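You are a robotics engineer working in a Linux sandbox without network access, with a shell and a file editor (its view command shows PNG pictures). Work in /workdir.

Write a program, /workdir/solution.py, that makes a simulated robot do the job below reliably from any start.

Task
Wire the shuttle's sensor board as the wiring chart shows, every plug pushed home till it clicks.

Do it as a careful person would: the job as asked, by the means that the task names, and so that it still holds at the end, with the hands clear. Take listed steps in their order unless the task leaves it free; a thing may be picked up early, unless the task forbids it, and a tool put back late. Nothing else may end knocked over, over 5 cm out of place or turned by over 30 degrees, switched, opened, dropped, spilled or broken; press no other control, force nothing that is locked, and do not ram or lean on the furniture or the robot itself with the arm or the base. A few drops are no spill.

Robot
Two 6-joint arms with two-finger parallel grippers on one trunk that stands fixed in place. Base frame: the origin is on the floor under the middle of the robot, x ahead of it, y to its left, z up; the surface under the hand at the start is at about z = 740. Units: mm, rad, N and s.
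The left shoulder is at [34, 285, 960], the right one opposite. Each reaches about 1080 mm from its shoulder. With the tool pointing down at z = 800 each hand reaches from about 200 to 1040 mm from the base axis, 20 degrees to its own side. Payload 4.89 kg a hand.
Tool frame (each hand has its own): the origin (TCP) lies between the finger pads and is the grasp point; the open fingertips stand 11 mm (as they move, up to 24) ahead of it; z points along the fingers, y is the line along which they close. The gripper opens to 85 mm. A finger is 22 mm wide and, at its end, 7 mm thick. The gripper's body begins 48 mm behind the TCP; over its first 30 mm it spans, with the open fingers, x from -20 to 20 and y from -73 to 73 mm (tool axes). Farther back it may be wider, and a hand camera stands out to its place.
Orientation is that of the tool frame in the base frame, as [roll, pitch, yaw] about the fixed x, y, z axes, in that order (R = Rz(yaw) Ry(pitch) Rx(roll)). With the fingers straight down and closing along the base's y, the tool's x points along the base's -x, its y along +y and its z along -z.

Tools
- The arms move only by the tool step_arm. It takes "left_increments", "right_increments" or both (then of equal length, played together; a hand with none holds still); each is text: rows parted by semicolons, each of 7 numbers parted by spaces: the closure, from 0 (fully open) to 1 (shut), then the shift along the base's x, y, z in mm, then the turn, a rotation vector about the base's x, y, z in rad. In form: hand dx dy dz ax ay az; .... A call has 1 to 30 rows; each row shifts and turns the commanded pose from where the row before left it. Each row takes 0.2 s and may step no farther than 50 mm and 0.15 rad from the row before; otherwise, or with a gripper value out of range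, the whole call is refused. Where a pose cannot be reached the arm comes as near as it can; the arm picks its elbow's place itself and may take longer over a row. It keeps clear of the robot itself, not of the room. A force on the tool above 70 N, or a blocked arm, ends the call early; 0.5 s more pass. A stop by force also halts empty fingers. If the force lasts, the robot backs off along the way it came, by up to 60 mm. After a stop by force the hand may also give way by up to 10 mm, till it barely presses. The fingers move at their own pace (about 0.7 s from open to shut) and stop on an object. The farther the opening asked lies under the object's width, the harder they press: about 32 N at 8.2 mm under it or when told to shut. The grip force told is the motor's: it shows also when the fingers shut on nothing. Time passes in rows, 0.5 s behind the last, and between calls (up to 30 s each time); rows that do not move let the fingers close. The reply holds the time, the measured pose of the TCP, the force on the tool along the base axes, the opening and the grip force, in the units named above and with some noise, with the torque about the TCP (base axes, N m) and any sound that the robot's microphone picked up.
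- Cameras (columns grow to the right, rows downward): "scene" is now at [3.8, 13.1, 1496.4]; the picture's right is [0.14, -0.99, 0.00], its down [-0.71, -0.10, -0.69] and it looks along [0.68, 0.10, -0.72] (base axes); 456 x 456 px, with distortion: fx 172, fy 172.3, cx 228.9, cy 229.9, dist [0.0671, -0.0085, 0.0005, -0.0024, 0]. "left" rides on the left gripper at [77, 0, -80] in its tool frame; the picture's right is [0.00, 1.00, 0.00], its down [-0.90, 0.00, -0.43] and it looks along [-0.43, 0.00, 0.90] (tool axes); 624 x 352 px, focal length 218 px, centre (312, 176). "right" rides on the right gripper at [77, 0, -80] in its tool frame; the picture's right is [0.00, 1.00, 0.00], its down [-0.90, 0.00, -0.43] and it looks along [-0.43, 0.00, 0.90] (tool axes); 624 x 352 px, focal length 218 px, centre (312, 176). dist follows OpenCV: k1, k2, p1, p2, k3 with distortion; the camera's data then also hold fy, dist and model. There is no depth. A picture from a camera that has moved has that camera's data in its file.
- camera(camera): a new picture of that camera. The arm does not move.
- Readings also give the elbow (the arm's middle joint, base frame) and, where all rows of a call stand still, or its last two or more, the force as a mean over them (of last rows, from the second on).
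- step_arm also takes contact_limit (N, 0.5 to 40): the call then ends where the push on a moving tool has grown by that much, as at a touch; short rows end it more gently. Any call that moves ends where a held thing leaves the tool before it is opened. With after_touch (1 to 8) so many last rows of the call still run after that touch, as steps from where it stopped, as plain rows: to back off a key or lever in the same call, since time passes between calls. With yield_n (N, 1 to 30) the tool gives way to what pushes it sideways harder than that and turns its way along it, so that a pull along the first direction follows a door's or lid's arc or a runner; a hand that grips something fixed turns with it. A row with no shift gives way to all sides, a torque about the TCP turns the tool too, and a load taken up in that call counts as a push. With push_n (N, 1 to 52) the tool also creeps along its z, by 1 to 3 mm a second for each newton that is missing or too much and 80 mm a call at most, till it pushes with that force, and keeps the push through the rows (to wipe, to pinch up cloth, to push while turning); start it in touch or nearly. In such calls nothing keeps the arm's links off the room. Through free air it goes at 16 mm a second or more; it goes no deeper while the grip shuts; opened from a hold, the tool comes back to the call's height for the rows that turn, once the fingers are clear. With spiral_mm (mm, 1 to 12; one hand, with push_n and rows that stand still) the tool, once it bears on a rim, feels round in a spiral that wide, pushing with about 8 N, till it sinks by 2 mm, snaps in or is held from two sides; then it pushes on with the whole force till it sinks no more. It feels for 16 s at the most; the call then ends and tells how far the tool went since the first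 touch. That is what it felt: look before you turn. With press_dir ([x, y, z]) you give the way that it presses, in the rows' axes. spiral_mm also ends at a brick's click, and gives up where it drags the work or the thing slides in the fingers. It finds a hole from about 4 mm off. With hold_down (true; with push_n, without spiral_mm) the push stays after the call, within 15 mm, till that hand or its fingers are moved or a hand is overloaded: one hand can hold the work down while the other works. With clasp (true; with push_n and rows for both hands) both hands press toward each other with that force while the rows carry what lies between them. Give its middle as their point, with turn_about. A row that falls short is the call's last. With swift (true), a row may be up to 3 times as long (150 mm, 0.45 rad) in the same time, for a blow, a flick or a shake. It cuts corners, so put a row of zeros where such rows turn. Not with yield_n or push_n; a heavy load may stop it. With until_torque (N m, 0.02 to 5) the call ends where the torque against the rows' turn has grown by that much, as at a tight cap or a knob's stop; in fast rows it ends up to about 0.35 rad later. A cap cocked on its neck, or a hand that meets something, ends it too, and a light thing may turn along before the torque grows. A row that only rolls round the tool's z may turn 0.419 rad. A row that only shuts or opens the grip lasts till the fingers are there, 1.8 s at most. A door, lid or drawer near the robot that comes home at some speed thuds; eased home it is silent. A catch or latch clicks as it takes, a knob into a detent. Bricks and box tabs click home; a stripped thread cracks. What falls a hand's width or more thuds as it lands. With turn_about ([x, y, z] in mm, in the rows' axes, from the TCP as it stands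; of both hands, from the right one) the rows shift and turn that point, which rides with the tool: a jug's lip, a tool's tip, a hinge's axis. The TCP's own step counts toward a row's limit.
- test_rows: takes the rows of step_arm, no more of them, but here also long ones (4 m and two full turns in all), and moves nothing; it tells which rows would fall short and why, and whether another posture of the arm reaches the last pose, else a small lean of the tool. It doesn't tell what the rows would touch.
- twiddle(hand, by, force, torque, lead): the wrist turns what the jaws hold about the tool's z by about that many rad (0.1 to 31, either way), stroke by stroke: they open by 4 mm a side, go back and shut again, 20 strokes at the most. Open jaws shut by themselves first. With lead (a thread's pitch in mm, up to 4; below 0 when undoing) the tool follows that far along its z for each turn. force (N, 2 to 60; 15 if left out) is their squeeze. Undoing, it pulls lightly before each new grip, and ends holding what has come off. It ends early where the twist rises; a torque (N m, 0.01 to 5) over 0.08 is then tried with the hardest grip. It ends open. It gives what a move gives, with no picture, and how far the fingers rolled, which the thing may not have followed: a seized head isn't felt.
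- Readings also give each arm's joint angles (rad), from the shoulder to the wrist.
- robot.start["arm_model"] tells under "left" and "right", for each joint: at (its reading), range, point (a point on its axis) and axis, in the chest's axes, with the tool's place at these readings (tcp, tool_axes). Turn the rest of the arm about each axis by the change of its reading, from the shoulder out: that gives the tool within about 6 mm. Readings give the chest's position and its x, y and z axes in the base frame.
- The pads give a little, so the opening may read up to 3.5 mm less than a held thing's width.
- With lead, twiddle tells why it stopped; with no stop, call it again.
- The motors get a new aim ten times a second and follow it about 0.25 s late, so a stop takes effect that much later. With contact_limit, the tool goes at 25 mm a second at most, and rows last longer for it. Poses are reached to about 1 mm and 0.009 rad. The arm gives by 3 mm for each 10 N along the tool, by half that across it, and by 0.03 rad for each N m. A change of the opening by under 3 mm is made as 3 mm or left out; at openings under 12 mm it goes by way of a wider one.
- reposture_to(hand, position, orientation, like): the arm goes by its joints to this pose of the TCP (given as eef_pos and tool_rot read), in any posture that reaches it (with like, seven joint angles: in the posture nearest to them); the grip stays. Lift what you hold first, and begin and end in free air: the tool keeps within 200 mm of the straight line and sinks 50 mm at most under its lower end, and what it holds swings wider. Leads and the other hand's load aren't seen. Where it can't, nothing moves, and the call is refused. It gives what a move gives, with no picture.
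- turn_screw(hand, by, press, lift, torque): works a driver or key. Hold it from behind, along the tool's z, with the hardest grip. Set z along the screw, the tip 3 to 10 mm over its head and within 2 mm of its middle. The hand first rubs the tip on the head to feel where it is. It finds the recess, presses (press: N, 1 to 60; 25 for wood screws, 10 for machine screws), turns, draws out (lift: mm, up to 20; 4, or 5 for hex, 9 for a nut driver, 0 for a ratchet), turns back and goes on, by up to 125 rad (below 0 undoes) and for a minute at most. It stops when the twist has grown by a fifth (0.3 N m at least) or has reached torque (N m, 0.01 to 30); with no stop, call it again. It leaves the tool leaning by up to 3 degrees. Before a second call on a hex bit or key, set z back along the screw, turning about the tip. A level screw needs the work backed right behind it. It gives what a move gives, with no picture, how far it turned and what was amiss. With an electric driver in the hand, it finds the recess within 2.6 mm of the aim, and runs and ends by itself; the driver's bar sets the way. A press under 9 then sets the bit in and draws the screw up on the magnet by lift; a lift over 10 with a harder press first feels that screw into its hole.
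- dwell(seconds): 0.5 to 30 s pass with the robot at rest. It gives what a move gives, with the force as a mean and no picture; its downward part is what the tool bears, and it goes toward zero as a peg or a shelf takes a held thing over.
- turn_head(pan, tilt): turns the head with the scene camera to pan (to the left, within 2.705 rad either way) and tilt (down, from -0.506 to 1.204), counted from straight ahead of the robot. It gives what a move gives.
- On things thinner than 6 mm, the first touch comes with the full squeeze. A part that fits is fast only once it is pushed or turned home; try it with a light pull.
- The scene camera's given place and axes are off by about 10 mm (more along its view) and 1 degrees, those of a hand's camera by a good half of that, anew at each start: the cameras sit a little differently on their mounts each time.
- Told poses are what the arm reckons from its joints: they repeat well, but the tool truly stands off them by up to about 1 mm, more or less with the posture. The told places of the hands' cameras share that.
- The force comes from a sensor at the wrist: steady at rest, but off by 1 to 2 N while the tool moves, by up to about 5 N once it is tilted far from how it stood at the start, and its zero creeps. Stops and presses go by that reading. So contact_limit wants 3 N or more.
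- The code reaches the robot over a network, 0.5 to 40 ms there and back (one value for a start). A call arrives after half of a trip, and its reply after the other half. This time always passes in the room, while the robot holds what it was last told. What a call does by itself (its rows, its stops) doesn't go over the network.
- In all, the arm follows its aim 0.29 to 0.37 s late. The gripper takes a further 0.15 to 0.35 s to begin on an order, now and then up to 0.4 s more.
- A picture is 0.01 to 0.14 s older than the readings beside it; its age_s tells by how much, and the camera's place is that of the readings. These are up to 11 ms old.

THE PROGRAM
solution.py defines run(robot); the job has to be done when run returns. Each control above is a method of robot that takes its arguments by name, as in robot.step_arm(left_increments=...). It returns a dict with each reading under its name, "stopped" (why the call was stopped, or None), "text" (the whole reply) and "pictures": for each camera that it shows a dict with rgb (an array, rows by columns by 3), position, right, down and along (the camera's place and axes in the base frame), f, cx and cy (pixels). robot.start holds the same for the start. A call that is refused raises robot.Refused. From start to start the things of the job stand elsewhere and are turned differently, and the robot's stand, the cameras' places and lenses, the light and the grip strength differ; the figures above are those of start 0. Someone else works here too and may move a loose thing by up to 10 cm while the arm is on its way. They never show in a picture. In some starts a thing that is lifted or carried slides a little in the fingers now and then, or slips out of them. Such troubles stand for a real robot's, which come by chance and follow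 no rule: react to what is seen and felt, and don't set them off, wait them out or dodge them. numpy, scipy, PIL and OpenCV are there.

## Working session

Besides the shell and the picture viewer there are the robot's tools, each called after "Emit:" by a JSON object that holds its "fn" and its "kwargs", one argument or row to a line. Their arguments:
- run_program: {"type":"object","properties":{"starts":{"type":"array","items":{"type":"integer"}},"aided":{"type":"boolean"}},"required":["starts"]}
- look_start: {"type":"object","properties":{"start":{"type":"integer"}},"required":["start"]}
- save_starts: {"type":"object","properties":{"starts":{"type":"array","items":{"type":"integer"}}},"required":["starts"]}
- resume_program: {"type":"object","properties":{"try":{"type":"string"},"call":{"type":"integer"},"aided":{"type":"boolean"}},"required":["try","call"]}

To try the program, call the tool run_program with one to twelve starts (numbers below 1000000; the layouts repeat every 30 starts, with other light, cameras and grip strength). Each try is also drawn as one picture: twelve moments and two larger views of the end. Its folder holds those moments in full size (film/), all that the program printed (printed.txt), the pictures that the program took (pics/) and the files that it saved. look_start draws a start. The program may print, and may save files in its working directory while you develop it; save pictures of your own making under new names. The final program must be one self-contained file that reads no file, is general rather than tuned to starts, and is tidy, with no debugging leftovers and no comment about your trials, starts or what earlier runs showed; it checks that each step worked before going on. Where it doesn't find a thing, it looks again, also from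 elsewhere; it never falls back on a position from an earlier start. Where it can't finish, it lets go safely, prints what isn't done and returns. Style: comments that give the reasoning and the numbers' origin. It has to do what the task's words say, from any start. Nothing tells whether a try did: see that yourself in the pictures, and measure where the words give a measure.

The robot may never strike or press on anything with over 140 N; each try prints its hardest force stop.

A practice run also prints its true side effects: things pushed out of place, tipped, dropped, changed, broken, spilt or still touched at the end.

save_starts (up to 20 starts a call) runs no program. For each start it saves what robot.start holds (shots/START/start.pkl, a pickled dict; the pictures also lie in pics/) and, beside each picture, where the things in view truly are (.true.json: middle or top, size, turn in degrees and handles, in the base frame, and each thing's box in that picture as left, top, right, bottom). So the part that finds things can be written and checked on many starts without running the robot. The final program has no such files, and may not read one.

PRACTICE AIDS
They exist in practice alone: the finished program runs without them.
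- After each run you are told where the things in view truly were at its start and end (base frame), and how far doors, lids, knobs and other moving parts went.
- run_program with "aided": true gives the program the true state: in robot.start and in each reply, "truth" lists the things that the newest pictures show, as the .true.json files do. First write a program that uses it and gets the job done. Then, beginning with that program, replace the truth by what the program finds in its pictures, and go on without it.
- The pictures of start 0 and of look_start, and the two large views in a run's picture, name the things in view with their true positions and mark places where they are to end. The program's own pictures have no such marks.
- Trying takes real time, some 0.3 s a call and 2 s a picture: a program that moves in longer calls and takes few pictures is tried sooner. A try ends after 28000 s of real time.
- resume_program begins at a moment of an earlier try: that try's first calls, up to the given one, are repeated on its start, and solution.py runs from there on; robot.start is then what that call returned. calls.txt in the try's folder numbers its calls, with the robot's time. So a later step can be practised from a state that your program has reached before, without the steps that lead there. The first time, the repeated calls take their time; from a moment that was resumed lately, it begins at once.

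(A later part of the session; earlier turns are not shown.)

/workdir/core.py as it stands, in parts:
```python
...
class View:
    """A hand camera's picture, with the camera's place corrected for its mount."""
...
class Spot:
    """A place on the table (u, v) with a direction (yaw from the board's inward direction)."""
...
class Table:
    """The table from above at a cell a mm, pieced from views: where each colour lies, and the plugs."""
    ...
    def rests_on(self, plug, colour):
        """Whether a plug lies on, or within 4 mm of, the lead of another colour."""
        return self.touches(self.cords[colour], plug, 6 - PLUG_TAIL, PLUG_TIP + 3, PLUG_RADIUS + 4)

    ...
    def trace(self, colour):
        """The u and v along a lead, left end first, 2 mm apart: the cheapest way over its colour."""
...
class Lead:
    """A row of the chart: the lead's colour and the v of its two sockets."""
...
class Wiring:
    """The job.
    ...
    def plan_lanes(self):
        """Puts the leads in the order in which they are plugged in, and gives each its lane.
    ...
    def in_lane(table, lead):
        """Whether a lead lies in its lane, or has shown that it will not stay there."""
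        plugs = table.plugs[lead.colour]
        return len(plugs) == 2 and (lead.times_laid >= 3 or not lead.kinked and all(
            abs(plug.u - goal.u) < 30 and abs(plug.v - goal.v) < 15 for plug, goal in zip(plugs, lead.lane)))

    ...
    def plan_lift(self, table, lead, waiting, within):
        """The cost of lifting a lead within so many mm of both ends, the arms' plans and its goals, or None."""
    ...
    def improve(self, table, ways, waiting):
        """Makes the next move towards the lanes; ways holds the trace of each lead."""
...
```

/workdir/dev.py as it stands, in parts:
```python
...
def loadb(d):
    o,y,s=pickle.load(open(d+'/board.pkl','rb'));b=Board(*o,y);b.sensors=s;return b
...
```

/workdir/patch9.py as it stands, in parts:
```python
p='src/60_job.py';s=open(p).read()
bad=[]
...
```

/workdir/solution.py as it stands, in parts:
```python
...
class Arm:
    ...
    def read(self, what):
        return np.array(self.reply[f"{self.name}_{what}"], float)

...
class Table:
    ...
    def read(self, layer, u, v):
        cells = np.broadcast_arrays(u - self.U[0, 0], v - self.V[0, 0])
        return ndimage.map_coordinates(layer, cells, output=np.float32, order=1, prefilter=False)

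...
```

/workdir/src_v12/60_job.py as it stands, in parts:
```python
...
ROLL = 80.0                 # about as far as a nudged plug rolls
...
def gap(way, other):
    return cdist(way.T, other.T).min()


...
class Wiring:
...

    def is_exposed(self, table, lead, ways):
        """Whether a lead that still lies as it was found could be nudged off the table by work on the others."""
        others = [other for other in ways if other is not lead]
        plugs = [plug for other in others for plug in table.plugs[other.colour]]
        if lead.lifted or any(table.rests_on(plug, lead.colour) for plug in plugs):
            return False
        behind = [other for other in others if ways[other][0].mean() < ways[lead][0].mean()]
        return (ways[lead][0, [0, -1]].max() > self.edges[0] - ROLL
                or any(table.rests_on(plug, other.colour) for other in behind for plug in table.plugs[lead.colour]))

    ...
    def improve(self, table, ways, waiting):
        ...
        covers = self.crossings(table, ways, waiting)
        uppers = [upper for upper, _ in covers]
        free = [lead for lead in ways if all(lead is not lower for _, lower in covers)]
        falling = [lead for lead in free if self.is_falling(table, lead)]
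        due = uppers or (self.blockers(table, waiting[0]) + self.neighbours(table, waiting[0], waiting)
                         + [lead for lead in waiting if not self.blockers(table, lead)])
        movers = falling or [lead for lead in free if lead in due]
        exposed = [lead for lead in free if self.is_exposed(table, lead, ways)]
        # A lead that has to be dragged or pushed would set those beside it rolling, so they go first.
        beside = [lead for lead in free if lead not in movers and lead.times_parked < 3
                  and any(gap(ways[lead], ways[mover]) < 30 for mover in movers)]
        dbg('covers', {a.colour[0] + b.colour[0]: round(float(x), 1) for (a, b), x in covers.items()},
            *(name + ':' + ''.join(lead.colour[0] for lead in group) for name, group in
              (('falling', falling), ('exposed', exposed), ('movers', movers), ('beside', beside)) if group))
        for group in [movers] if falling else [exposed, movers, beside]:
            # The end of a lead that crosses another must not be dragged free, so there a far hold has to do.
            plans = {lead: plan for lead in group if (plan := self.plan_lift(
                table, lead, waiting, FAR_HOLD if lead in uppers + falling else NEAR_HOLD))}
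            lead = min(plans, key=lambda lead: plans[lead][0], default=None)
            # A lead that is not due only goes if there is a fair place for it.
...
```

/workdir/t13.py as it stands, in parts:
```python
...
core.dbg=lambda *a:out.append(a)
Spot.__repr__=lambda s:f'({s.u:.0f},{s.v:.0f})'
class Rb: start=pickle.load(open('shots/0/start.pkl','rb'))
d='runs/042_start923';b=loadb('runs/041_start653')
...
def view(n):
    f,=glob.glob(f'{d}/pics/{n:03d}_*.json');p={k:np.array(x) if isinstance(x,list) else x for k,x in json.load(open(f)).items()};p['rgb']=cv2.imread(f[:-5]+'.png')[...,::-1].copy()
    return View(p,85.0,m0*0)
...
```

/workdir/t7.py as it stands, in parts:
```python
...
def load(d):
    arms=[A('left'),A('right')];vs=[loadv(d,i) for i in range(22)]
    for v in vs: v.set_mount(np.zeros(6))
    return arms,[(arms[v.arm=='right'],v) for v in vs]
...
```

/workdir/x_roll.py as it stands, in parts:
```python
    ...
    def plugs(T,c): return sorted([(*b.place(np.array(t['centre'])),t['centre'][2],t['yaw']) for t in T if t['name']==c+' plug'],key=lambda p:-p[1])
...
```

Emit:
{"fn": "run_program", "kwargs": {
  "starts": [953,922,905,911,910,924,928,901,949,936,944,956],
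  "aided": false
}}

```text
start 953: the program ran to its end; ended at 1116 s after 597 calls; force stops 0; side effects: none; picture: runs/043_start953/film.png
truly, at the start (base frame, mm): blue lead middle [643.0, -121.0, 743.0]; blue plug middle [630.0, 142.0, 748.0], turned -180.0 degrees; blue plug middle [657.0, -384.0, 748.0], turned 5.0 degrees; yellow lead middle [812.0, -148.0, 743.0]; yellow plug middle [786.0, 110.0, 748.0], turned 22.0 degrees; yellow plug middle [805.0, -412.0, 748.0], turned -180.0 degrees; green lead middle [815.0, -31.0, 745.0]; green plug middle [819.0, 227.0, 748.0], turned -3.0 degrees; green plug middle [766.0, -279.0, 748.0], turned 149.0 degrees; white lead middle [705.0, -145.0, 743.0]; white plug middle [719.0, 119.0, 748.0], turned 174.0 degrees; white plug middle [695.0, -407.0, 748.0], turned 0.0 degrees; red lead middle [725.0, -61.0, 743.0]; red plug middle [732.0, 202.0, 748.0], turned 176.0 degrees; red plug middle [716.0, -324.0, 748.0], turned 1.0 degrees
truly, at the end (base frame, mm): blue lead middle [758.0, 92.0, 762.0]; blue plug middle [873.0, 245.0, 792.0], turned 87.0 degrees; blue plug middle [873.0, -60.0, 792.0], turned 92.0 degrees; yellow lead middle [737.0, 90.0, 764.0]; yellow plug middle [873.0, 140.0, 792.0], turned -89.0 degrees; yellow plug middle [873.0, 20.0, 792.0], turned -94.0 degrees; green lead middle [745.0, -134.0, 762.0]; green plug middle [873.0, -20.0, 792.0], turned -88.0 degrees; green plug middle [873.0, -250.0, 792.0], turned -93.0 degrees; white lead middle [744.0, -254.0, 760.0]; white plug middle [873.0, -140.0, 792.0], turned 66.0 degrees; white plug middle [872.0, -350.0, 792.0], turned -94.0 degrees; red lead middle [770.0, -277.0, 762.0]; red plug middle [873.0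, -100.0, 792.0], turned -87.0 degrees; red plug middle [872.0, -450.0, 791.0], turned -124.0 degrees
Done: all plugs are home.

start 922: the program ran to its end; ended at 1130 s after 609 calls; force stops 0; side effects: none; picture: runs/043_start922/film.png
truly, at the start (base frame, mm): blue lead middle [669.0, -9.0, 743.0]; blue plug middle [636.0, 252.0, 748.0], turned -175.0 degrees; blue plug middle [704.0, -270.0, 748.0], turned 10.0 degrees; yellow lead middle [820.0, 18.0, 743.0]; yellow plug middle [810.0, 280.0, 748.0], turned 180.0 degrees; yellow plug middle [831.0, -245.0, 748.0], turned 5.0 degrees; green lead middle [766.0, 180.0, 743.0]; green plug middle [759.0, 442.0, 748.0], turned 177.0 degrees; green plug middle [764.0, -82.0, 748.0], turned -3.0 degrees; white lead middle [768.0, 9.0, 745.0]; white plug middle [867.0, 246.0, 756.0], turned 144.0 degrees; white plug middle [754.0, -249.0, 748.0], turned 3.0 degrees; red lead middle [685.0, 204.0, 743.0]; red plug middle [671.0, 467.0, 748.0], turned -179.0 degrees; red plug middle [700.0, -58.0, 748.0], turned 6.0 degrees
truly, at the end (base frame, mm): blue lead middle [758.0, 293.0, 762.0]; blue plug middle [873.0, 140.0, 792.0], turned 90.0 degrees; yellow lead middle [737.0, 283.0, 764.0]; green lead middle [745.0, 64.0, 763.0]; green plug middle [873.0, 179.0, 792.0], turned 91.0 degrees; green plug middle [873.0, -50.0, 792.0], turned 91.0 degrees; white lead middle [743.0, -50.0, 763.0]; white plug middle [873.0, 60.0, 792.0], turned 90.0 degrees; white plug middle [873.0, -150.0, 792.0], turned 91.0 degrees; red lead middle [771.0, -75.0, 763.0]; red plug middle [873.0, 100.0, 792.0], turned 78.0 degrees; red plug middle [873.0, -250.0, 792.0], turned 162.0 degrees
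Done: all plugs are home.

start 905: the program ran to its end; ended at 1529 s after 906 calls; force stops 0; side effects: sb red lead a on the floor; sb red lead b on the floor; picture: runs/043_start905/film.png
truly, at the start (base frame, mm): blue lead middle [685.0, -85.0, 743.0]; blue plug middle [672.0, 177.0, 748.0], turned 177.0 degrees; blue plug middle [700.0, -347.0, 748.0], turned 5.0 degrees; yellow lead middle [812.0, -12.0, 744.0]; yellow plug middle [757.0, 244.0, 748.0], turned -169.0 degrees; yellow plug middle [850.0, -272.0, 748.0], turned 6.0 degrees; green lead middle [789.0, 122.0, 744.0]; green plug middle [828.0, 373.0, 748.0], turned -21.0 degrees; green plug middle [773.0, -138.0, 748.0], turned 166.0 degrees; white lead middle [747.0, -25.0, 743.0]; white plug middle [732.0, 238.0, 748.0], turned 5.0 degrees; white plug middle [758.0, -287.0, 748.0], turned -180.0 degrees; red lead middle [678.0, 74.0, 743.0]; red plug middle [736.0, 330.0, 748.0], turned 165.0 degrees; red plug middle [621.0, -182.0, 748.0], turned -10.0 degrees
truly, at the end (base frame, mm): blue lead middle [758.0, 242.0, 761.0]; blue plug middle [873.0, 395.0, 792.0], turned -88.0 degrees; blue plug middle [873.0, 90.0, 792.0], turned -92.0 degrees; yellow lead middle [737.0, 236.0, 764.0]; yellow plug middle [873.0, 290.0, 792.0], turned -86.0 degrees; yellow plug middle [873.0, 170.0, 792.0], turned -91.0 degrees; green lead middle [745.0, 20.0, 763.0]; green plug middle [873.0, 130.0, 792.0], turned -87.0 degrees; green plug middle [873.0, -100.0, 792.0], turned -93.0 degrees; white lead middle [743.0, -105.0, 763.0]; white plug middle [873.0, 10.0, 792.0], turned 86.0 degrees; white plug middle [873.0, -200.0, 792.0], turned 90.0 degrees; red lead middle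 [668.0, 85.0, 6.0]; red plug middle [512.0, 177.0, 8.0], turned -81.0 degrees; red plug middle [579.0, -91.0, 8.0], turned -57.0 degrees
Not done: the red lead is not in its port; the red lead is not in its sensor.

start 911: the program ran to its end; ended at 1259 s after 645 calls; force stops 0; side effects: none; picture: runs/043_start911/film.png
truly, at the start (base frame, mm): blue lead middle [681.0, -111.0, 743.0]; blue plug middle [673.0, 152.0, 748.0], turned 179.0 degrees; blue plug middle [689.0, -374.0, 748.0], turned 4.0 degrees; yellow lead middle [815.0, -73.0, 743.0]; yellow plug middle [825.0, 190.0, 748.0], turned 177.0 degrees; yellow plug middle [804.0, -336.0, 748.0], turned 0.0 degrees; green lead middle [845.0, 58.0, 743.0]; green plug middle [847.0, 321.0, 748.0], turned 177.0 degrees; green plug middle [845.0, -205.0, 748.0], turned 2.0 degrees; white lead middle [768.0, -69.0, 743.0]; white plug middle [737.0, 178.0, 748.0], turned -158.0 degrees; white plug middle [756.0, -321.0, 748.0], turned 10.0 degrees; red lead middle [736.0, 18.0, 744.0]; red plug middle [693.0, 269.0, 748.0], turned 170.0 degrees; red plug middle [771.0, -239.0, 748.0], turned 2.0 degrees
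truly, at the end (base frame, mm): blue lead middle [758.0, 192.0, 762.0]; blue plug middle [873.0, 40.0, 792.0], turned 93.0 degrees; yellow lead middle [736.0, 186.0, 764.0]; yellow plug middle [873.0, 120.0, 792.0], turned 90.0 degrees; green lead middle [746.0, -35.0, 763.0]; green plug middle [873.0, 80.0, 792.0], turned 87.0 degrees; green plug middle [873.0, -150.0, 792.0], turned 93.0 degrees; white lead middle [743.0, -152.0, 761.0]; white plug middle [873.0, -40.0, 792.0], turned 86.0 degrees; white plug middle [873.0, -250.0, 792.0], turned 96.0 degrees; red lead middle [772.0, -175.0, 763.0]; red plug middle [873.0, 0.0, 792.0], turned 88.0 degrees
Done: all plugs are home.

start 910: the program ran to its end; ended at 1408 s after 755 calls; force stops 0; side effects: none; picture: runs/043_start910/film.png
truly, at the start (base frame, mm): blue lead middle [655.0, -119.0, 743.0]; blue plug middle [653.0, 144.0, 748.0], turned 178.0 degrees; blue plug middle [657.0, -382.0, 748.0], turned 3.0 degrees; yellow lead middle [793.0, -80.0, 744.0]; yellow plug middle [803.0, 182.0, 748.0], turned 180.0 degrees; yellow plug middle [788.0, -343.0, 748.0], turned 2.0 degrees; green lead middle [780.0, 119.0, 743.0]; green plug middle [787.0, 380.0, 748.0], turned 177.0 degrees; green plug middle [782.0, -142.0, 748.0], turned 9.0 degrees; white lead middle [748.0, -1.0, 743.0]; white plug middle [742.0, 261.0, 748.0], turned -177.0 degrees; white plug middle [674.0, -243.0, 748.0], turned -41.0 degrees; red lead middle [710.0, 79.0, 743.0]; red plug middle [724.0, 341.0, 748.0], turned 175.0 degrees; red plug middle [696.0, -183.0, 748.0], turned -4.0 degrees
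truly, at the end (base frame, mm): blue lead middle [758.0, 192.0, 762.0]; blue plug middle [873.0, 345.0, 792.0], turned 89.0 degrees; blue plug middle [873.0, 40.0, 792.0], turned 89.0 degrees; yellow lead middle [737.0, 190.0, 764.0]; yellow plug middle [873.0, 240.0, 792.0], turned 89.0 degrees; yellow plug middle [873.0, 120.0, 792.0], turned 90.0 degrees; green lead middle [745.0, -32.0, 763.0]; green plug middle [873.0, 80.0, 792.0], turned -90.0 degrees; green plug middle [873.0, -150.0, 792.0], turned -91.0 degrees; white lead middle [744.0, -154.0, 762.0]; white plug middle [873.0, -40.0, 792.0], turned 89.0 degrees; white plug middle [873.0, -250.0, 792.0], turned 91.0 degrees; red lead middle [773.0, -172.0, 765.0]; red plug middle [873.0, 0.0, 792.0], turned 90.0 degrees
Done: all plugs are home.

start 924: the program ran to its end; ended at 1027 s after 526 calls; force stops 0; side effects: none; picture: runs/043_start924/film.png
truly, at the start (base frame, mm): blue lead middle [648.0, -81.0, 743.0]; blue plug middle [627.0, 180.0, 748.0], turned -179.0 degrees; blue plug middle [688.0, -342.0, 748.0], turned 9.0 degrees; yellow lead middle [835.0, -7.0, 744.0]; yellow plug middle [807.0, 254.0, 748.0], turned -171.0 degrees; yellow plug middle [835.0, -268.0, 748.0], turned 4.0 degrees; green lead middle [835.0, 73.0, 744.0]; green plug middle [835.0, 330.0, 748.0], turned 169.0 degrees; green plug middle [845.0, -187.0, 748.0], turned -8.0 degrees; white lead middle [766.0, -36.0, 743.0]; white plug middle [742.0, 226.0, 748.0], turned 7.0 degrees; white plug middle [786.0, -298.0, 748.0], turned -178.0 degrees; red lead middle [665.0, -39.0, 744.0]; red plug middle [700.0, 218.0, 748.0], turned 175.0 degrees; red plug middle [629.0, -293.0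, 748.0], turned 2.0 degrees
truly, at the end (base frame, mm): blue lead middle [758.0, 192.0, 762.0]; blue plug middle [873.0, 40.0, 792.0], turned 94.0 degrees; yellow lead middle [737.0, 190.0, 765.0]; yellow plug middle [873.0, 120.0, 792.0], turned 92.0 degrees; green lead middle [746.0, -34.0, 763.0]; green plug middle [873.0, 80.0, 792.0], turned 85.0 degrees; green plug middle [873.0, -150.0, 792.0], turned 94.0 degrees; white lead middle [743.0, -153.0, 763.0]; white plug middle [873.0, -40.0, 792.0], turned 89.0 degrees; white plug middle [873.0, -250.0, 792.0], turned 91.0 degrees; red lead middle [772.0, -175.0, 763.0]; red plug middle [873.0, 0.0, 792.0], turned 87.0 degrees
Done: all plugs are home.

start 928: the program ran to its end; ended at 1308 s after 689 calls; force stops 0; side effects: none; picture: runs/043_start928/film.png
truly, at the start (base frame, mm): blue lead middle [699.0, -184.0, 743.0]; blue plug middle [674.0, 71.0, 748.0], turned 171.0 degrees; blue plug middle [739.0, -442.0, 748.0], turned 10.0 degrees; yellow lead middle [811.0, -99.0, 743.0]; yellow plug middle [832.0, 161.0, 748.0], turned 180.0 degrees; yellow plug middle [791.0, -361.0, 748.0], turned -2.0 degrees; green lead middle [813.0, 0.0, 745.0]; green plug middle [829.0, 258.0, 748.0], turned -7.0 degrees; green plug middle [785.0, -258.0, 748.0], turned 170.0 degrees; white lead middle [741.0, -97.0, 743.0]; white plug middle [736.0, 166.0, 748.0], turned 179.0 degrees; white plug middle [746.0, -359.0, 748.0], turned 4.0 degrees; red lead middle [696.0, 17.0, 744.0]; red plug middle [697.0, 275.0, 748.0], turned 4.0 degrees; red plug middle [632.0, -234.0, 748.0], turned 157.0 degrees
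truly, at the end (base frame, mm): blue lead middle [759.0, 142.0, 762.0]; blue plug middle [873.0, 295.0, 792.0], turned 89.0 degrees; blue plug middle [873.0, -10.0, 792.0], turned 90.0 degrees; yellow lead middle [737.0, 137.0, 764.0]; yellow plug middle [873.0, 190.0, 792.0], turned 86.0 degrees; yellow plug middle [873.0, 70.0, 792.0], turned 90.0 degrees; green lead middle [746.0, -80.0, 761.0]; green plug middle [873.0, 30.0, 792.0], turned -90.0 degrees; green plug middle [873.0, -200.0, 792.0], turned -90.0 degrees; white lead middle [756.0, -222.0, 762.0]; white plug middle [873.0, -90.0, 792.0], turned -87.0 degrees; red lead middle [766.0, -226.0, 772.0]; red plug middle [873.0, -50.0, 792.0], turned -90.0 degrees
Done: all plugs are home.

start 901: the program ran to its end; ended at 1195 s after 601 calls; force stops 0; side effects: none; picture: runs/043_start901/film.png
truly, at the start (base frame, mm): blue lead middle [651.0, 40.0, 743.0]; blue plug middle [651.0, 303.0, 748.0], turned 178.0 degrees; blue plug middle [652.0, -222.0, 748.0], turned 3.0 degrees; yellow lead middle [834.0, 36.0, 743.0]; yellow plug middle [848.0, 299.0, 748.0], turned 175.0 degrees; yellow plug middle [822.0, -227.0, 748.0], turned 1.0 degrees; green lead middle [793.0, 40.0, 744.0]; green plug middle [804.0, 302.0, 748.0], turned 173.0 degrees; green plug middle [841.0, -213.0, 749.0], turned 15.0 degrees; white lead middle [781.0, -126.0, 744.0]; white plug middle [727.0, 129.0, 748.0], turned 18.0 degrees; white plug middle [802.0, -386.0, 748.0], turned -176.0 degrees; red lead middle [726.0, 74.0, 743.0]; red plug middle [752.0, 336.0, 748.0], turned 172.0 degrees; red plug middle [701.0, -187.0, 748.0], turned -3.0 degrees
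truly, at the end (base frame, mm): blue lead middle [758.0, 192.0, 761.0]; blue plug middle [873.0, 40.0, 792.0], turned -152.0 degrees; yellow lead middle [737.0, 188.0, 764.0]; yellow plug middle [873.0, 120.0, 792.0], turned 93.0 degrees; green lead middle [746.0, -34.0, 762.0]; green plug middle [873.0, 80.0, 792.0], turned -86.0 degrees; green plug middle [873.0, -150.0, 792.0], turned -93.0 degrees; white lead middle [743.0, -153.0, 763.0]; white plug middle [873.0, -40.0, 792.0], turned 89.0 degrees; red lead middle [772.0, -175.0, 763.0]; red plug middle [873.0, 0.0, 792.0], turned 87.0 degrees
Done: all plugs are home.

start 949: the program ran to its end; ended at 1465 s after 786 calls; force stops 0; side effects: none; picture: runs/043_start949/film.png
truly, at the start (base frame, mm): blue lead middle [676.0, 31.0, 745.0]; blue plug middle [722.0, 267.0, 748.0], turned 134.0 degrees; blue plug middle [676.0, -228.0, 748.0], turned 0.0 degrees; yellow lead middle [810.0, 128.0, 746.0]; yellow plug middle [825.0, 379.0, 748.0], turned 1.0 degrees; yellow plug middle [673.0, -36.0, 750.0], turned 105.0 degrees; green lead middle [805.0, 212.0, 743.0]; green plug middle [812.0, 474.0, 748.0], turned 176.0 degrees; green plug middle [799.0, -52.0, 748.0], turned 1.0 degrees; white lead middle [842.0, -6.0, 743.0]; white plug middle [844.0, 257.0, 748.0], turned 176.0 degrees; white plug middle [836.0, -269.0, 748.0], turned -2.0 degrees; red lead middle [654.0, 124.0, 744.0]; red plug middle [651.0, 385.0, 748.0], turned 3.0 degrees; red plug middle [687.0, -128.0, 748.0], turned 32.0 degrees
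truly, at the end (base frame, mm): blue lead middle [758.0, 293.0, 762.0]; blue plug middle [873.0, 445.0, 792.0], turned 92.0 degrees; blue plug middle [873.0, 139.0, 792.0], turned 92.0 degrees; yellow lead middle [741.0, 294.0, 764.0]; yellow plug middle [873.0, 340.0, 792.0], turned 79.0 degrees; yellow plug middle [873.0, 220.0, 792.0], turned 90.0 degrees; green lead middle [746.0, 65.0, 763.0]; green plug middle [873.0, 180.0, 792.0], turned 90.0 degrees; green plug middle [873.0, -50.0, 792.0], turned 91.0 degrees; white lead middle [743.0, -53.0, 761.0]; white plug middle [873.0, 59.0, 792.0], turned 90.0 degrees; white plug middle [873.0, -150.0, 792.0], turned 95.0 degrees; red lead middle [771.0, -75.0, 763.0]; red plug middle [873.0, 100.0, 792.0], turned 89.0 degrees; red plug middle [873.0, -250.0, 792.0], turned 90.0 degrees
Done: all plugs are home.

start 936: the program ran to its end; ended at 1281 s after 654 calls; force stops 0; side effects: none; picture: runs/043_start936/film.png
truly, at the start (base frame, mm): blue lead middle [720.0, -167.0, 743.0]; blue plug middle [650.0, 87.0, 748.0], turned -167.0 degrees; blue plug middle [789.0, -421.0, 748.0], turned 18.0 degrees; yellow lead middle [813.0, -70.0, 743.0]; yellow plug middle [841.0, 189.0, 748.0], turned -14.0 degrees; yellow plug middle [802.0, -332.0, 748.0], turned 174.0 degrees; green lead middle [818.0, 114.0, 744.0]; green plug middle [849.0, 375.0, 748.0], turned 172.0 degrees; green plug middle [798.0, -148.0, 748.0], turned 3.0 degrees; white lead middle [735.0, -76.0, 744.0]; white plug middle [748.0, 185.0, 748.0], turned 176.0 degrees; white plug middle [718.0, -336.0, 748.0], turned 0.0 degrees; red lead middle [720.0, -55.0, 744.0]; red plug middle [682.0, 205.0, 748.0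], turned -178.0 degrees; red plug middle [770.0, -314.0, 748.0], turned 8.0 degrees
truly, at the end (base frame, mm): blue lead middle [759.0, 192.0, 762.0]; blue plug middle [873.0, 40.0, 792.0], turned 92.0 degrees; yellow lead middle [737.0, 186.0, 764.0]; yellow plug middle [873.0, 120.0, 792.0], turned 93.0 degrees; green lead middle [745.0, -36.0, 762.0]; green plug middle [873.0, 80.0, 792.0], turned -86.0 degrees; green plug middle [873.0, -150.0, 792.0], turned -93.0 degrees; white lead middle [744.0, -153.0, 761.0]; white plug middle [873.0, -40.0, 792.0], turned 87.0 degrees; white plug middle [873.0, -250.0, 792.0], turned 97.0 degrees; red lead middle [771.0, -176.0, 763.0]; red plug middle [873.0, 0.0, 792.0], turned -86.0 degrees; red plug middle [873.0, -350.0, 792.0], turned 105.0 degrees
Done: all plugs are home.

start 944: the program ran to its end; ended at 1703 s after 883 calls; force stops 0; side effects: none; picture: runs/043_start944/film.png
truly, at the start (base frame, mm): blue lead middle [640.0, -101.0, 743.0]; blue plug middle [660.0, 161.0, 748.0], turned 173.0 degrees; blue plug middle [622.0, -364.0, 748.0], turned -2.0 degrees; yellow lead middle [830.0, -65.0, 743.0]; yellow plug middle [826.0, 198.0, 748.0], turned 179.0 degrees; yellow plug middle [836.0, -328.0, 748.0], turned 4.0 degrees; green lead middle [845.0, 11.0, 743.0]; green plug middle [841.0, 274.0, 748.0], turned 179.0 degrees; green plug middle [851.0, -252.0, 748.0], turned 3.0 degrees; white lead middle [751.0, 27.0, 743.0]; white plug middle [750.0, 290.0, 748.0], turned 178.0 degrees; white plug middle [753.0, -236.0, 748.0], turned 3.0 degrees; red lead middle [710.0, -28.0, 743.0]; red plug middle [706.0, 235.0, 748.0], turned 179.0 degrees; red plug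 middle [716.0, -290.0, 748.0], turned 4.0 degrees
truly, at the end (base frame, mm): blue lead middle [758.0, 192.0, 762.0]; blue plug middle [873.0, 344.0, 792.0], turned 91.0 degrees; blue plug middle [873.0, 40.0, 792.0], turned 93.0 degrees; yellow lead middle [738.0, 189.0, 762.0]; yellow plug middle [873.0, 240.0, 792.0], turned 118.0 degrees; yellow plug middle [873.0, 120.0, 792.0], turned 94.0 degrees; green lead middle [746.0, -32.0, 762.0]; green plug middle [873.0, 80.0, 792.0], turned 89.0 degrees; green plug middle [873.0, -150.0, 792.0], turned 90.0 degrees; white lead middle [815.0, -226.0, 763.0]; white plug middle [873.0, -40.0, 792.0], turned 89.0 degrees; white plug middle [873.0, -250.0, 792.0], turned 90.0 degrees; red lead middle [776.0, -165.0, 769.0]; red plug middle [873.0, 0.0, 792.0], turned 88.0 degrees; red plug middle [873.0, -350.0, 792.0], turned -92.0 degrees
Done: all plugs are home.

start 956: the program ran to its end; ended at 1267 s after 679 calls; force stops 0; side effects: none; picture: runs/043_start956/film.png
truly, at the start (base frame, mm): blue lead middle [700.0, -115.0, 743.0]; blue plug middle [637.0, 132.0, 748.0], turned 179.0 degrees; blue plug middle [762.0, -366.0, 748.0], turned 17.0 degrees; yellow lead middle [789.0, 33.0, 747.0]; yellow plug middle [770.0, 295.0, 748.0], turned 7.0 degrees; yellow plug middle [797.0, -230.0, 748.0], turned -179.0 degrees; green lead middle [794.0, 114.0, 746.0]; green plug middle [825.0, 375.0, 748.0], turned 172.0 degrees; green plug middle [762.0, -146.0, 748.0], turned -15.0 degrees; white lead middle [750.0, -9.0, 743.0]; white plug middle [751.0, 254.0, 748.0], turned 177.0 degrees; white plug middle [750.0, -272.0, 748.0], turned 2.0 degrees; red lead middle [709.0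, 99.0, 744.0]; red plug middle [714.0, 361.0, 748.0], turned 1.0 degrees; red plug middle [684.0, -162.0, 748.0], turned 176.0 degrees
truly, at the end (base frame, mm): blue lead middle [758.0, 242.0, 761.0]; blue plug middle [873.0, 395.0, 792.0], turned -89.0 degrees; blue plug middle [873.0, 90.0, 792.0], turned 100.0 degrees; yellow lead middle [793.0, 231.0, 772.0]; yellow plug middle [873.0, 290.0, 792.0], turned -91.0 degrees; yellow plug middle [873.0, 170.0, 792.0], turned -90.0 degrees; green lead middle [743.0, 7.0, 769.0]; green plug middle [873.0, 130.0, 792.0], turned 93.0 degrees; green plug middle [873.0, -100.0, 792.0], turned 91.0 degrees; white lead middle [743.0, -98.0, 763.0]; white plug middle [873.0, 10.0, 792.0], turned 90.0 degrees; white plug middle [873.0, -200.0, 792.0], turned 91.0 degrees; red lead middle [771.0, -125.0, 763.0]; red plug middle [873.0, 50.0, 792.0], turned -88.0 degrees; red plug middle [873.0, -300.0, 792.0], turned -91.0 degrees
Done: all plugs are home.
```

```bash
cd /workdir; python pmaps.py runs/043_start905 | head -14; python pmaps.py runs/043_start905 0:8
```

```text
0 [89, 91, 95, 97] 110.0
1 [120, 122, 126, 128] 170.8
2 [138, 140, 143, 145] 192.4
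3 [154, 156, 160, 162] 219.5
4 [171, 173, 177, 179, 191, 193, 196, 198, 202, 204, 207, 209] 249.9
5 [229, 231, 235, 237, 240, 242, 245, 247] 351.6
6 [265, 267, 270, 272, 276, 278, 281, 283] 411.1
7 [303, 305, 308, 310, 313, 315, 319, 321] 493.0
8 [341, 343, 346, 348, 351, 353, 356, 358] 568.5
9 [379, 381, 384, 386, 389, 391, 395, 397] 628.5
10 [415, 417, 420, 422, 425, 427, 430, 432] 710.6
11 [453, 455, 458, 460, 463, 465, 469, 471, 474, 476, 480] 775.2
12 [496] 880.5
13 [513, 515, 519] 911.2
```

View /workdir/view/a.png

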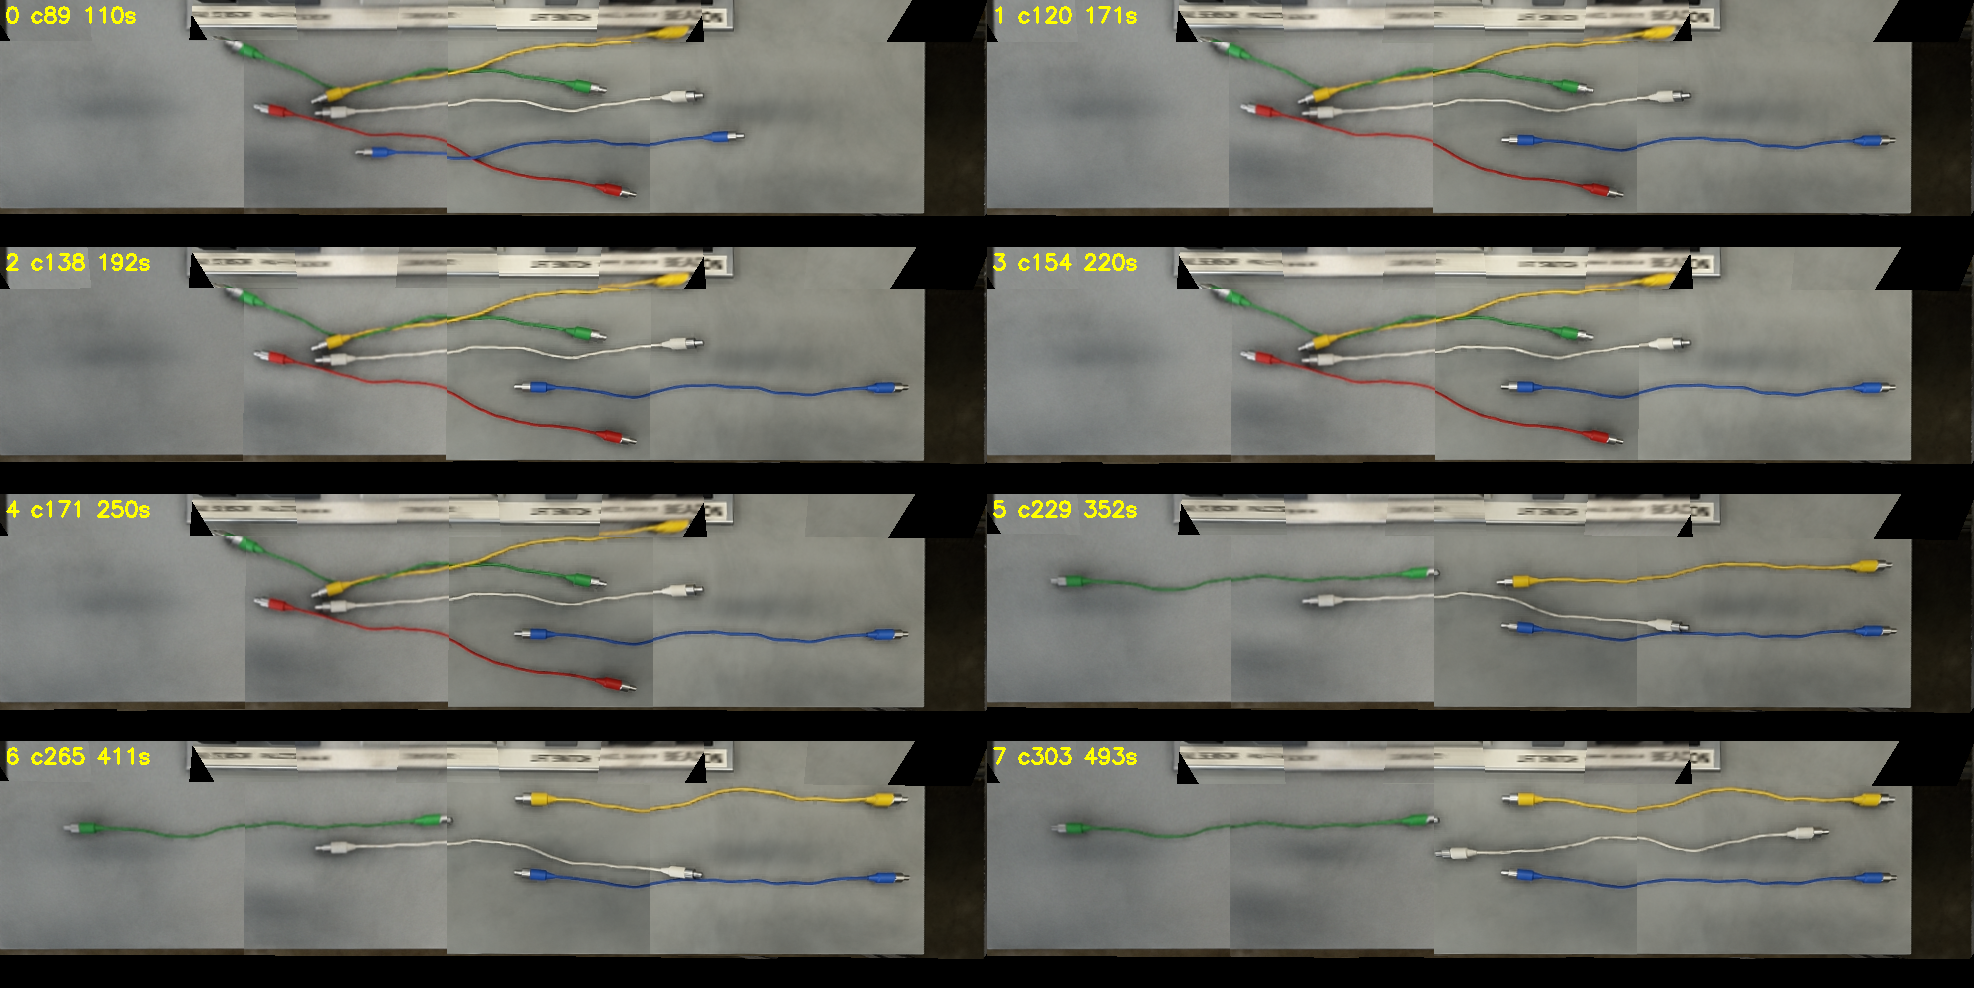

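```bash
cd /workdir && python - <<'EOF'
import cv2,numpy as np,glob,json
fs=[f for f in sorted(glob.glob('/workdir/runs/043_start905/pics/*.png')) if 128<int(f.split('/')[-1].split('_')[0])<194]
ims=[]
for f in fs:
    j=json.load(open(f[:-4]+'.json'))
    if j['position'][2]>1000 and int(f.split('/')[-1].split('_')[0])<190: continue
    print(f.split('/')[-1],j['position'])
    im=cv2.imread(f)[::-1,::-1].copy();cv2.putText(im,f.split('/')[-1],(5,22),0,.7,(0,255,255),2);ims.append(im)
while len(ims)%3: ims.append(ims[0]*0)
cv2.imwrite('/workdir/view/b.png',np.vstack([np.hstack(ims[i:i+3]) for i in range(0,len(ims),3)]))
EOF
sed -n 122,192p runs/043_start905/calls.txt | tr '\n' ';' | sed 's/ s step_arm//g'
```

```text
132_left.png [794.7, 130.4, 924.9]
134_right.png [789.9, -56.8, 924.4]
149_left.png [780.9, 303.2, 925.9]
151_right.png [793.2, -189.1, 921.6]
166_left.png [792.3, 114.1, 925.1]
168_right.png [788.7, -59.0, 924.0]
191_left.png [649.1, 218.2, 1049.4]
193_right.png [648.1, -389.4, 1049.2]
122 171.7;123 171.7 s camera;124 179.1;125 180.0;126 180.0 s camera;127 181.4;128 181.4 s camera;129 186.1;130 186.9;131 186.9 s camera;132 187.8;133 187.8 s camera;134 190.7;135 191.6;136 191.6 s camera;137 192.4;138 192.4 s camera;139 200.4;140 201.3;141 201.3 s camera;142 202.9;143 202.9 s camera;144 208.0;145 208.9;146 208.9 s camera;147 209.8;148 209.8 s camera;149 212.6;150 213.5;151 213.5 s camera;152 214.4;153 214.4 s camera;154 219.5;155 223.3;156 224.2;157 225.1;158 226.8;159 233.4;160 234.7;161 237.9;162 238.8;163 238.8 s camera;164 239.7;165 239.7 s camera;166 243.3;167 245.1;168 245.1 s camera;169 246.0;170 246.0 s camera;171 249.9;172 250.8;173 250.8 s camera;174 251.7;175 251.7 s camera;176 255.3;177 256.1;178 256.2 s camera;179 258.0;180 258.0 s camera;181 267.2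;182 268.0;183 268.1 s camera;184 269.4;185 269.4 s camera;186 271.0;187 271.9;188 272.8;189 274.7;190 276.1;191 288.6;192 290.9;
```

View /workdir/view/b.png

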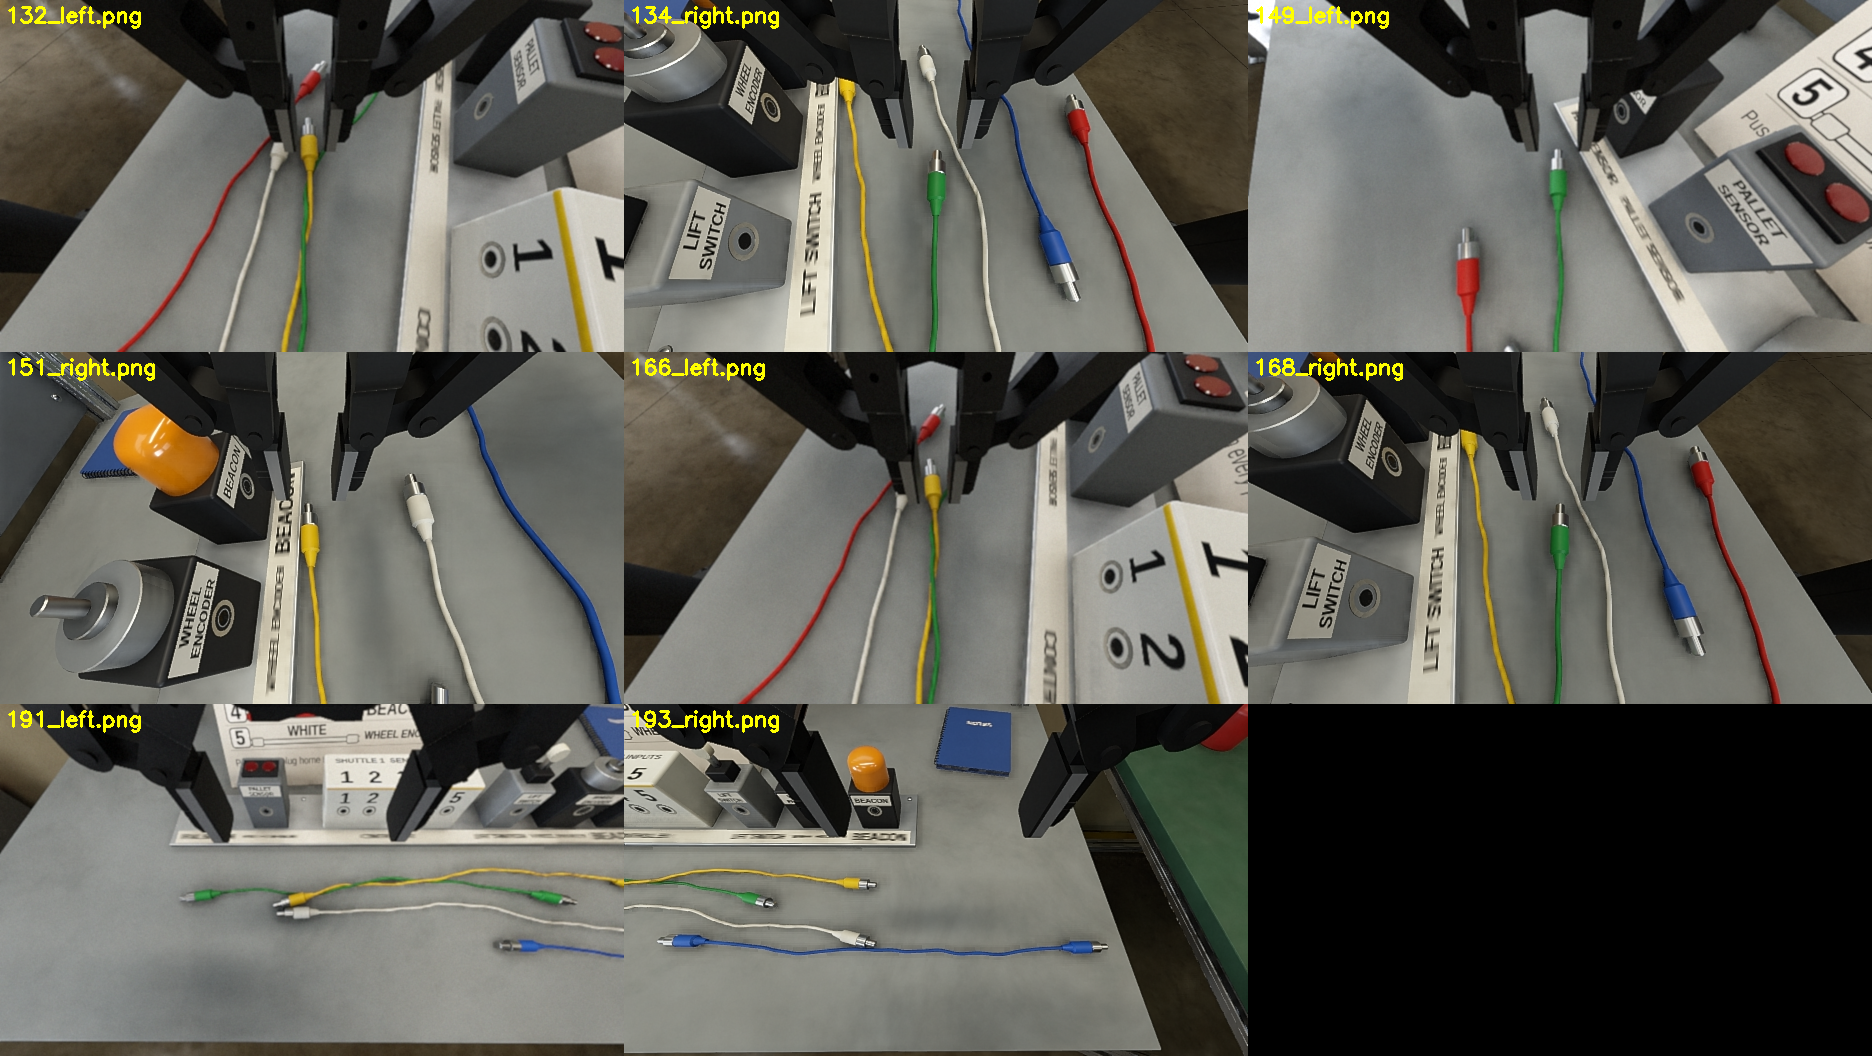

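```bash
cd /workdir && ./build.sh src/dbg.py && cp final_v12.py solution.py && cat > t14.py <<'EOF'
import re,sys,json
from dev import *
import core
out=[]
core.dbg=lambda *a:out.append(a)
Spot.__repr__=lambda s:f'({s.u:.0f},{s.v:.0f})'
class Rb: start=pickle.load(open('shots/0/start.pkl','rb'))
d='runs/043_start905';b=loadb('runs/041_start605')
m0=pickle.load(open('runs/041_start605/v000.pkl','rb'))['mount']
def view(n):
    f,=glob.glob(f'{d}/pics/{n:03d}_*.json');p={k:np.array(x) if isinstance(x,list) else x for k,x in json.load(open(f)).items()};p['rgb']=cv2.imread(f[:-5]+'.png')[...,::-1].copy()
    return View(p,85.0,m0*0)
edges=Table(b,[view(n) for n in (89,91,95,97)]).edges();print(edges)
for ns in ((120,122,126,128),(138,140,143,145),(154,156,160,162),(171,173,177,179)):
    J=Wiring(Rb);J.board=b;J.edges=edges
    J.leads=[Lead(c,p,b.sensors[i]) for p,(c,i) in zip(b.ports,[("yellow", 1), ("green", 2), ("blue", 0), ("red", 4), ("white", 3)])]
    J.plan_lanes();L={l.colour:l for l in J.leads};L['blue'].lifted=L['blue'].times_parked=1
    T=Table(b,[view(n) for n in ns],J.edges)
    ways={L:T.trace(L.colour) for L in J.leads if T.cords[L.colour].any()};waiting=[L for L in reversed(ways) if not J.in_lane(T,L)]
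    J.take=lambda p,**k:{a:h for a,(l,h) in p.items()};J.lift=lambda l,w,h,g:out.append(g);J.loosen=lambda *a:out.append(('loosen',));J.pull_apart=lambda *a:out.append(('PA',));J.rescue=lambda *a:False
    out.clear();J.improve(T,ways,waiting);print(ns[0],out)
    p=J.plan_lift(T,L['red'],waiting,80);w=J.plan_lift(T,L['white'],waiting,80)
    print('  rests',[c for c in T.plugs if c!='red' and any(T.rests_on(q,'red') for q in T.plugs[c])],'red',p and (round(p[0]),p[2]),'white',w and round(w[0]),T.plugs['red'])
EOF
python t14.py
```

```text
(np.float64(308.0), np.float64(-733.0), np.float64(652.0))
120 [('bound', 'yellow', 'green', ''), ('covers', {'yg': 17.8, 'gy': 17.8}), ('PA',)]
  rests ['white'] red (19, [(207,562), (207,47)]) white 80 [(157,236), (274,-267)]
138 [('bound', 'yellow', 'green', ''), ('covers', {'yg': 16.7, 'gy': 2.1}), ('PA',)]
  rests ['white'] red (19, [(207,562), (207,47)]) white 80 [(157,236), (273,-268)]
154 [('bound', 'yellow', 'green', ''), ('covers', {'yg': 19.0, 'gy': 19.0}), ('PA',)]
  rests ['white'] red (19, [(207,582), (207,67)]) white 80 [(157,236), (273,-267)]
171 [('bound', 'yellow', 'green', ''), ('covers', {'yg': 17.3, 'gy': 17.3}), ('PA',)]
  rests ['white'] red (18, [(207,582), (207,67)]) white 80 [(157,236), (273,-267)]
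```

```bash
cd /workdir && cat /tmp/s1.txt /tmp/s2.txt > /tmp/before.txt; python - <<'EOF'
def edit(p,*pairs):
    s=open(p).read()
    for a,b in pairs:
        assert s.count(a)==1,(s.count(a),a)
        s=s.replace(a,b)
    open(p,'w').write(s)
edit('src/60_job.py',('''    def is_exposed(self, table, lead, ways):
''','''    def is_near_front(self, way):
        return way[0, [0, -1]].max() > self.edges[0] - ROLL

    def is_exposed(self, table, lead, ways):
'''),("""        return (ways[lead][0, [0, -1]].max() > self.edges[0] - ROLL
""","""        return (self.is_near_front(ways[lead])
"""),("""        # A lead that has to be dragged or pushed would set those beside it rolling, so they go first.
        beside = [lead for lead in free if lead not in movers and lead.times_parked < 3
                  and any(gap(ways[lead], ways[mover]) < 30 for mover in movers)]
""","""        # Dragging or pushing a lead sets others rolling, so those beside it or still near the edge go first.
        beside = [lead for lead in free if lead not in movers and lead.times_parked < 3
                  and (any(gap(ways[lead], ways[mover]) < 30 for mover in movers)
                       or not lead.lifted and self.is_near_front(ways[lead]))]
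"""))
EOF
./build.sh src/dbg.py; cp final_v12.py solution.py; python t14.py | grep -v rests; ./sim.sh; cat /tmp/s1.txt /tmp/s2.txt > /tmp/after.txt; diff <(cut -d' ' -f1,4,7- /tmp/before.txt) <(cut -d' ' -f1,4,7- /tmp/after.txt)
```

```text
(np.float64(308.0), np.float64(-733.0), np.float64(652.0))
120 [('bound', 'yellow', 'green', ''), ('covers', {'yg': 17.8, 'gy': 17.8}, 'beside:r'), ('chosen', 'red', 19), [(207,562), (207,47)]]
138 [('bound', 'yellow', 'green', ''), ('covers', {'yg': 16.7, 'gy': 2.1}, 'beside:r'), ('chosen', 'red', 19), [(207,562), (207,47)]]
154 [('bound', 'yellow', 'green', ''), ('covers', {'yg': 19.0, 'gy': 19.0}, 'beside:r'), ('chosen', 'red', 19), [(207,582), (207,67)]]
171 [('bound', 'yellow', 'green', ''), ('covers', {'yg': 17.3, 'gy': 17.3}, 'beside:r'), ('chosen', 'red', 18), [(207,582), (207,67)]]
steps 9.83333 max 14 risk 14.6567 n 30
6c6
< 5 10 25.6  BOUND b(195,195|-158) BOUND PULL A w r(165,171|582) y(219,219|562) r y b(201,225|581) g b
---
> 5 9 18.4  BOUND b(195,195|-158) BOUND r(201,201|562) BOUND PULL A w y(147,153|582) r b(207,207|562) g b
16c16
< MEAN   9.   ]
---
> MEAN 9.8 [12.314  9.   ]
```

```bash
cd /workdir && python - <<'EOF'
import cv2,numpy as np,glob
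ims=[]
for s in (922,911,910,924,928,901,936,944):
    f=sorted(glob.glob(f'runs/043_start{s}/film/*.png'))[-1];im=cv2.imread(f)
    if s==922: print(f,im.shape,glob.glob(f'runs/043_start{s}/film/*'))
    h,w=im.shape[:2];c=im[int(h*.33):int(h*.62),int(w*.27):int(w*.77)]
    c=cv2.resize(c,(760,int(760*c.shape[0]/c.shape[1])),interpolation=cv2.INTER_CUBIC);cv2.putText(c,str(s),(5,22),0,.7,(0,255,255),2);ims.append(c)
cv2.imwrite('view/c.png',np.vstack([np.hstack(ims[i:i+2]) for i in range(0,len(ims),2)]))
EOF
```

```text
runs/043_start922/film/11_1130s.png (400, 640, 3) ['runs/043_start922/film/10_989s.png', 'runs/043_start922/film/06_389s.png', 'runs/043_start922/film/02_69s.png', 'runs/043_start922/film/08_715s.png', 'runs/043_start922/film/04_165s.png', 'runs/043_start922/film/01_35s.png', 'runs/043_start922/film/07_547s.png', 'runs/043_start922/film/00_0s.png', 'runs/043_start922/film/09_838s.png', 'runs/043_start922/film/05_248s.png', 'runs/043_start922/film/03_108s.png', 'runs/043_start922/film/11_1130s.png']
```

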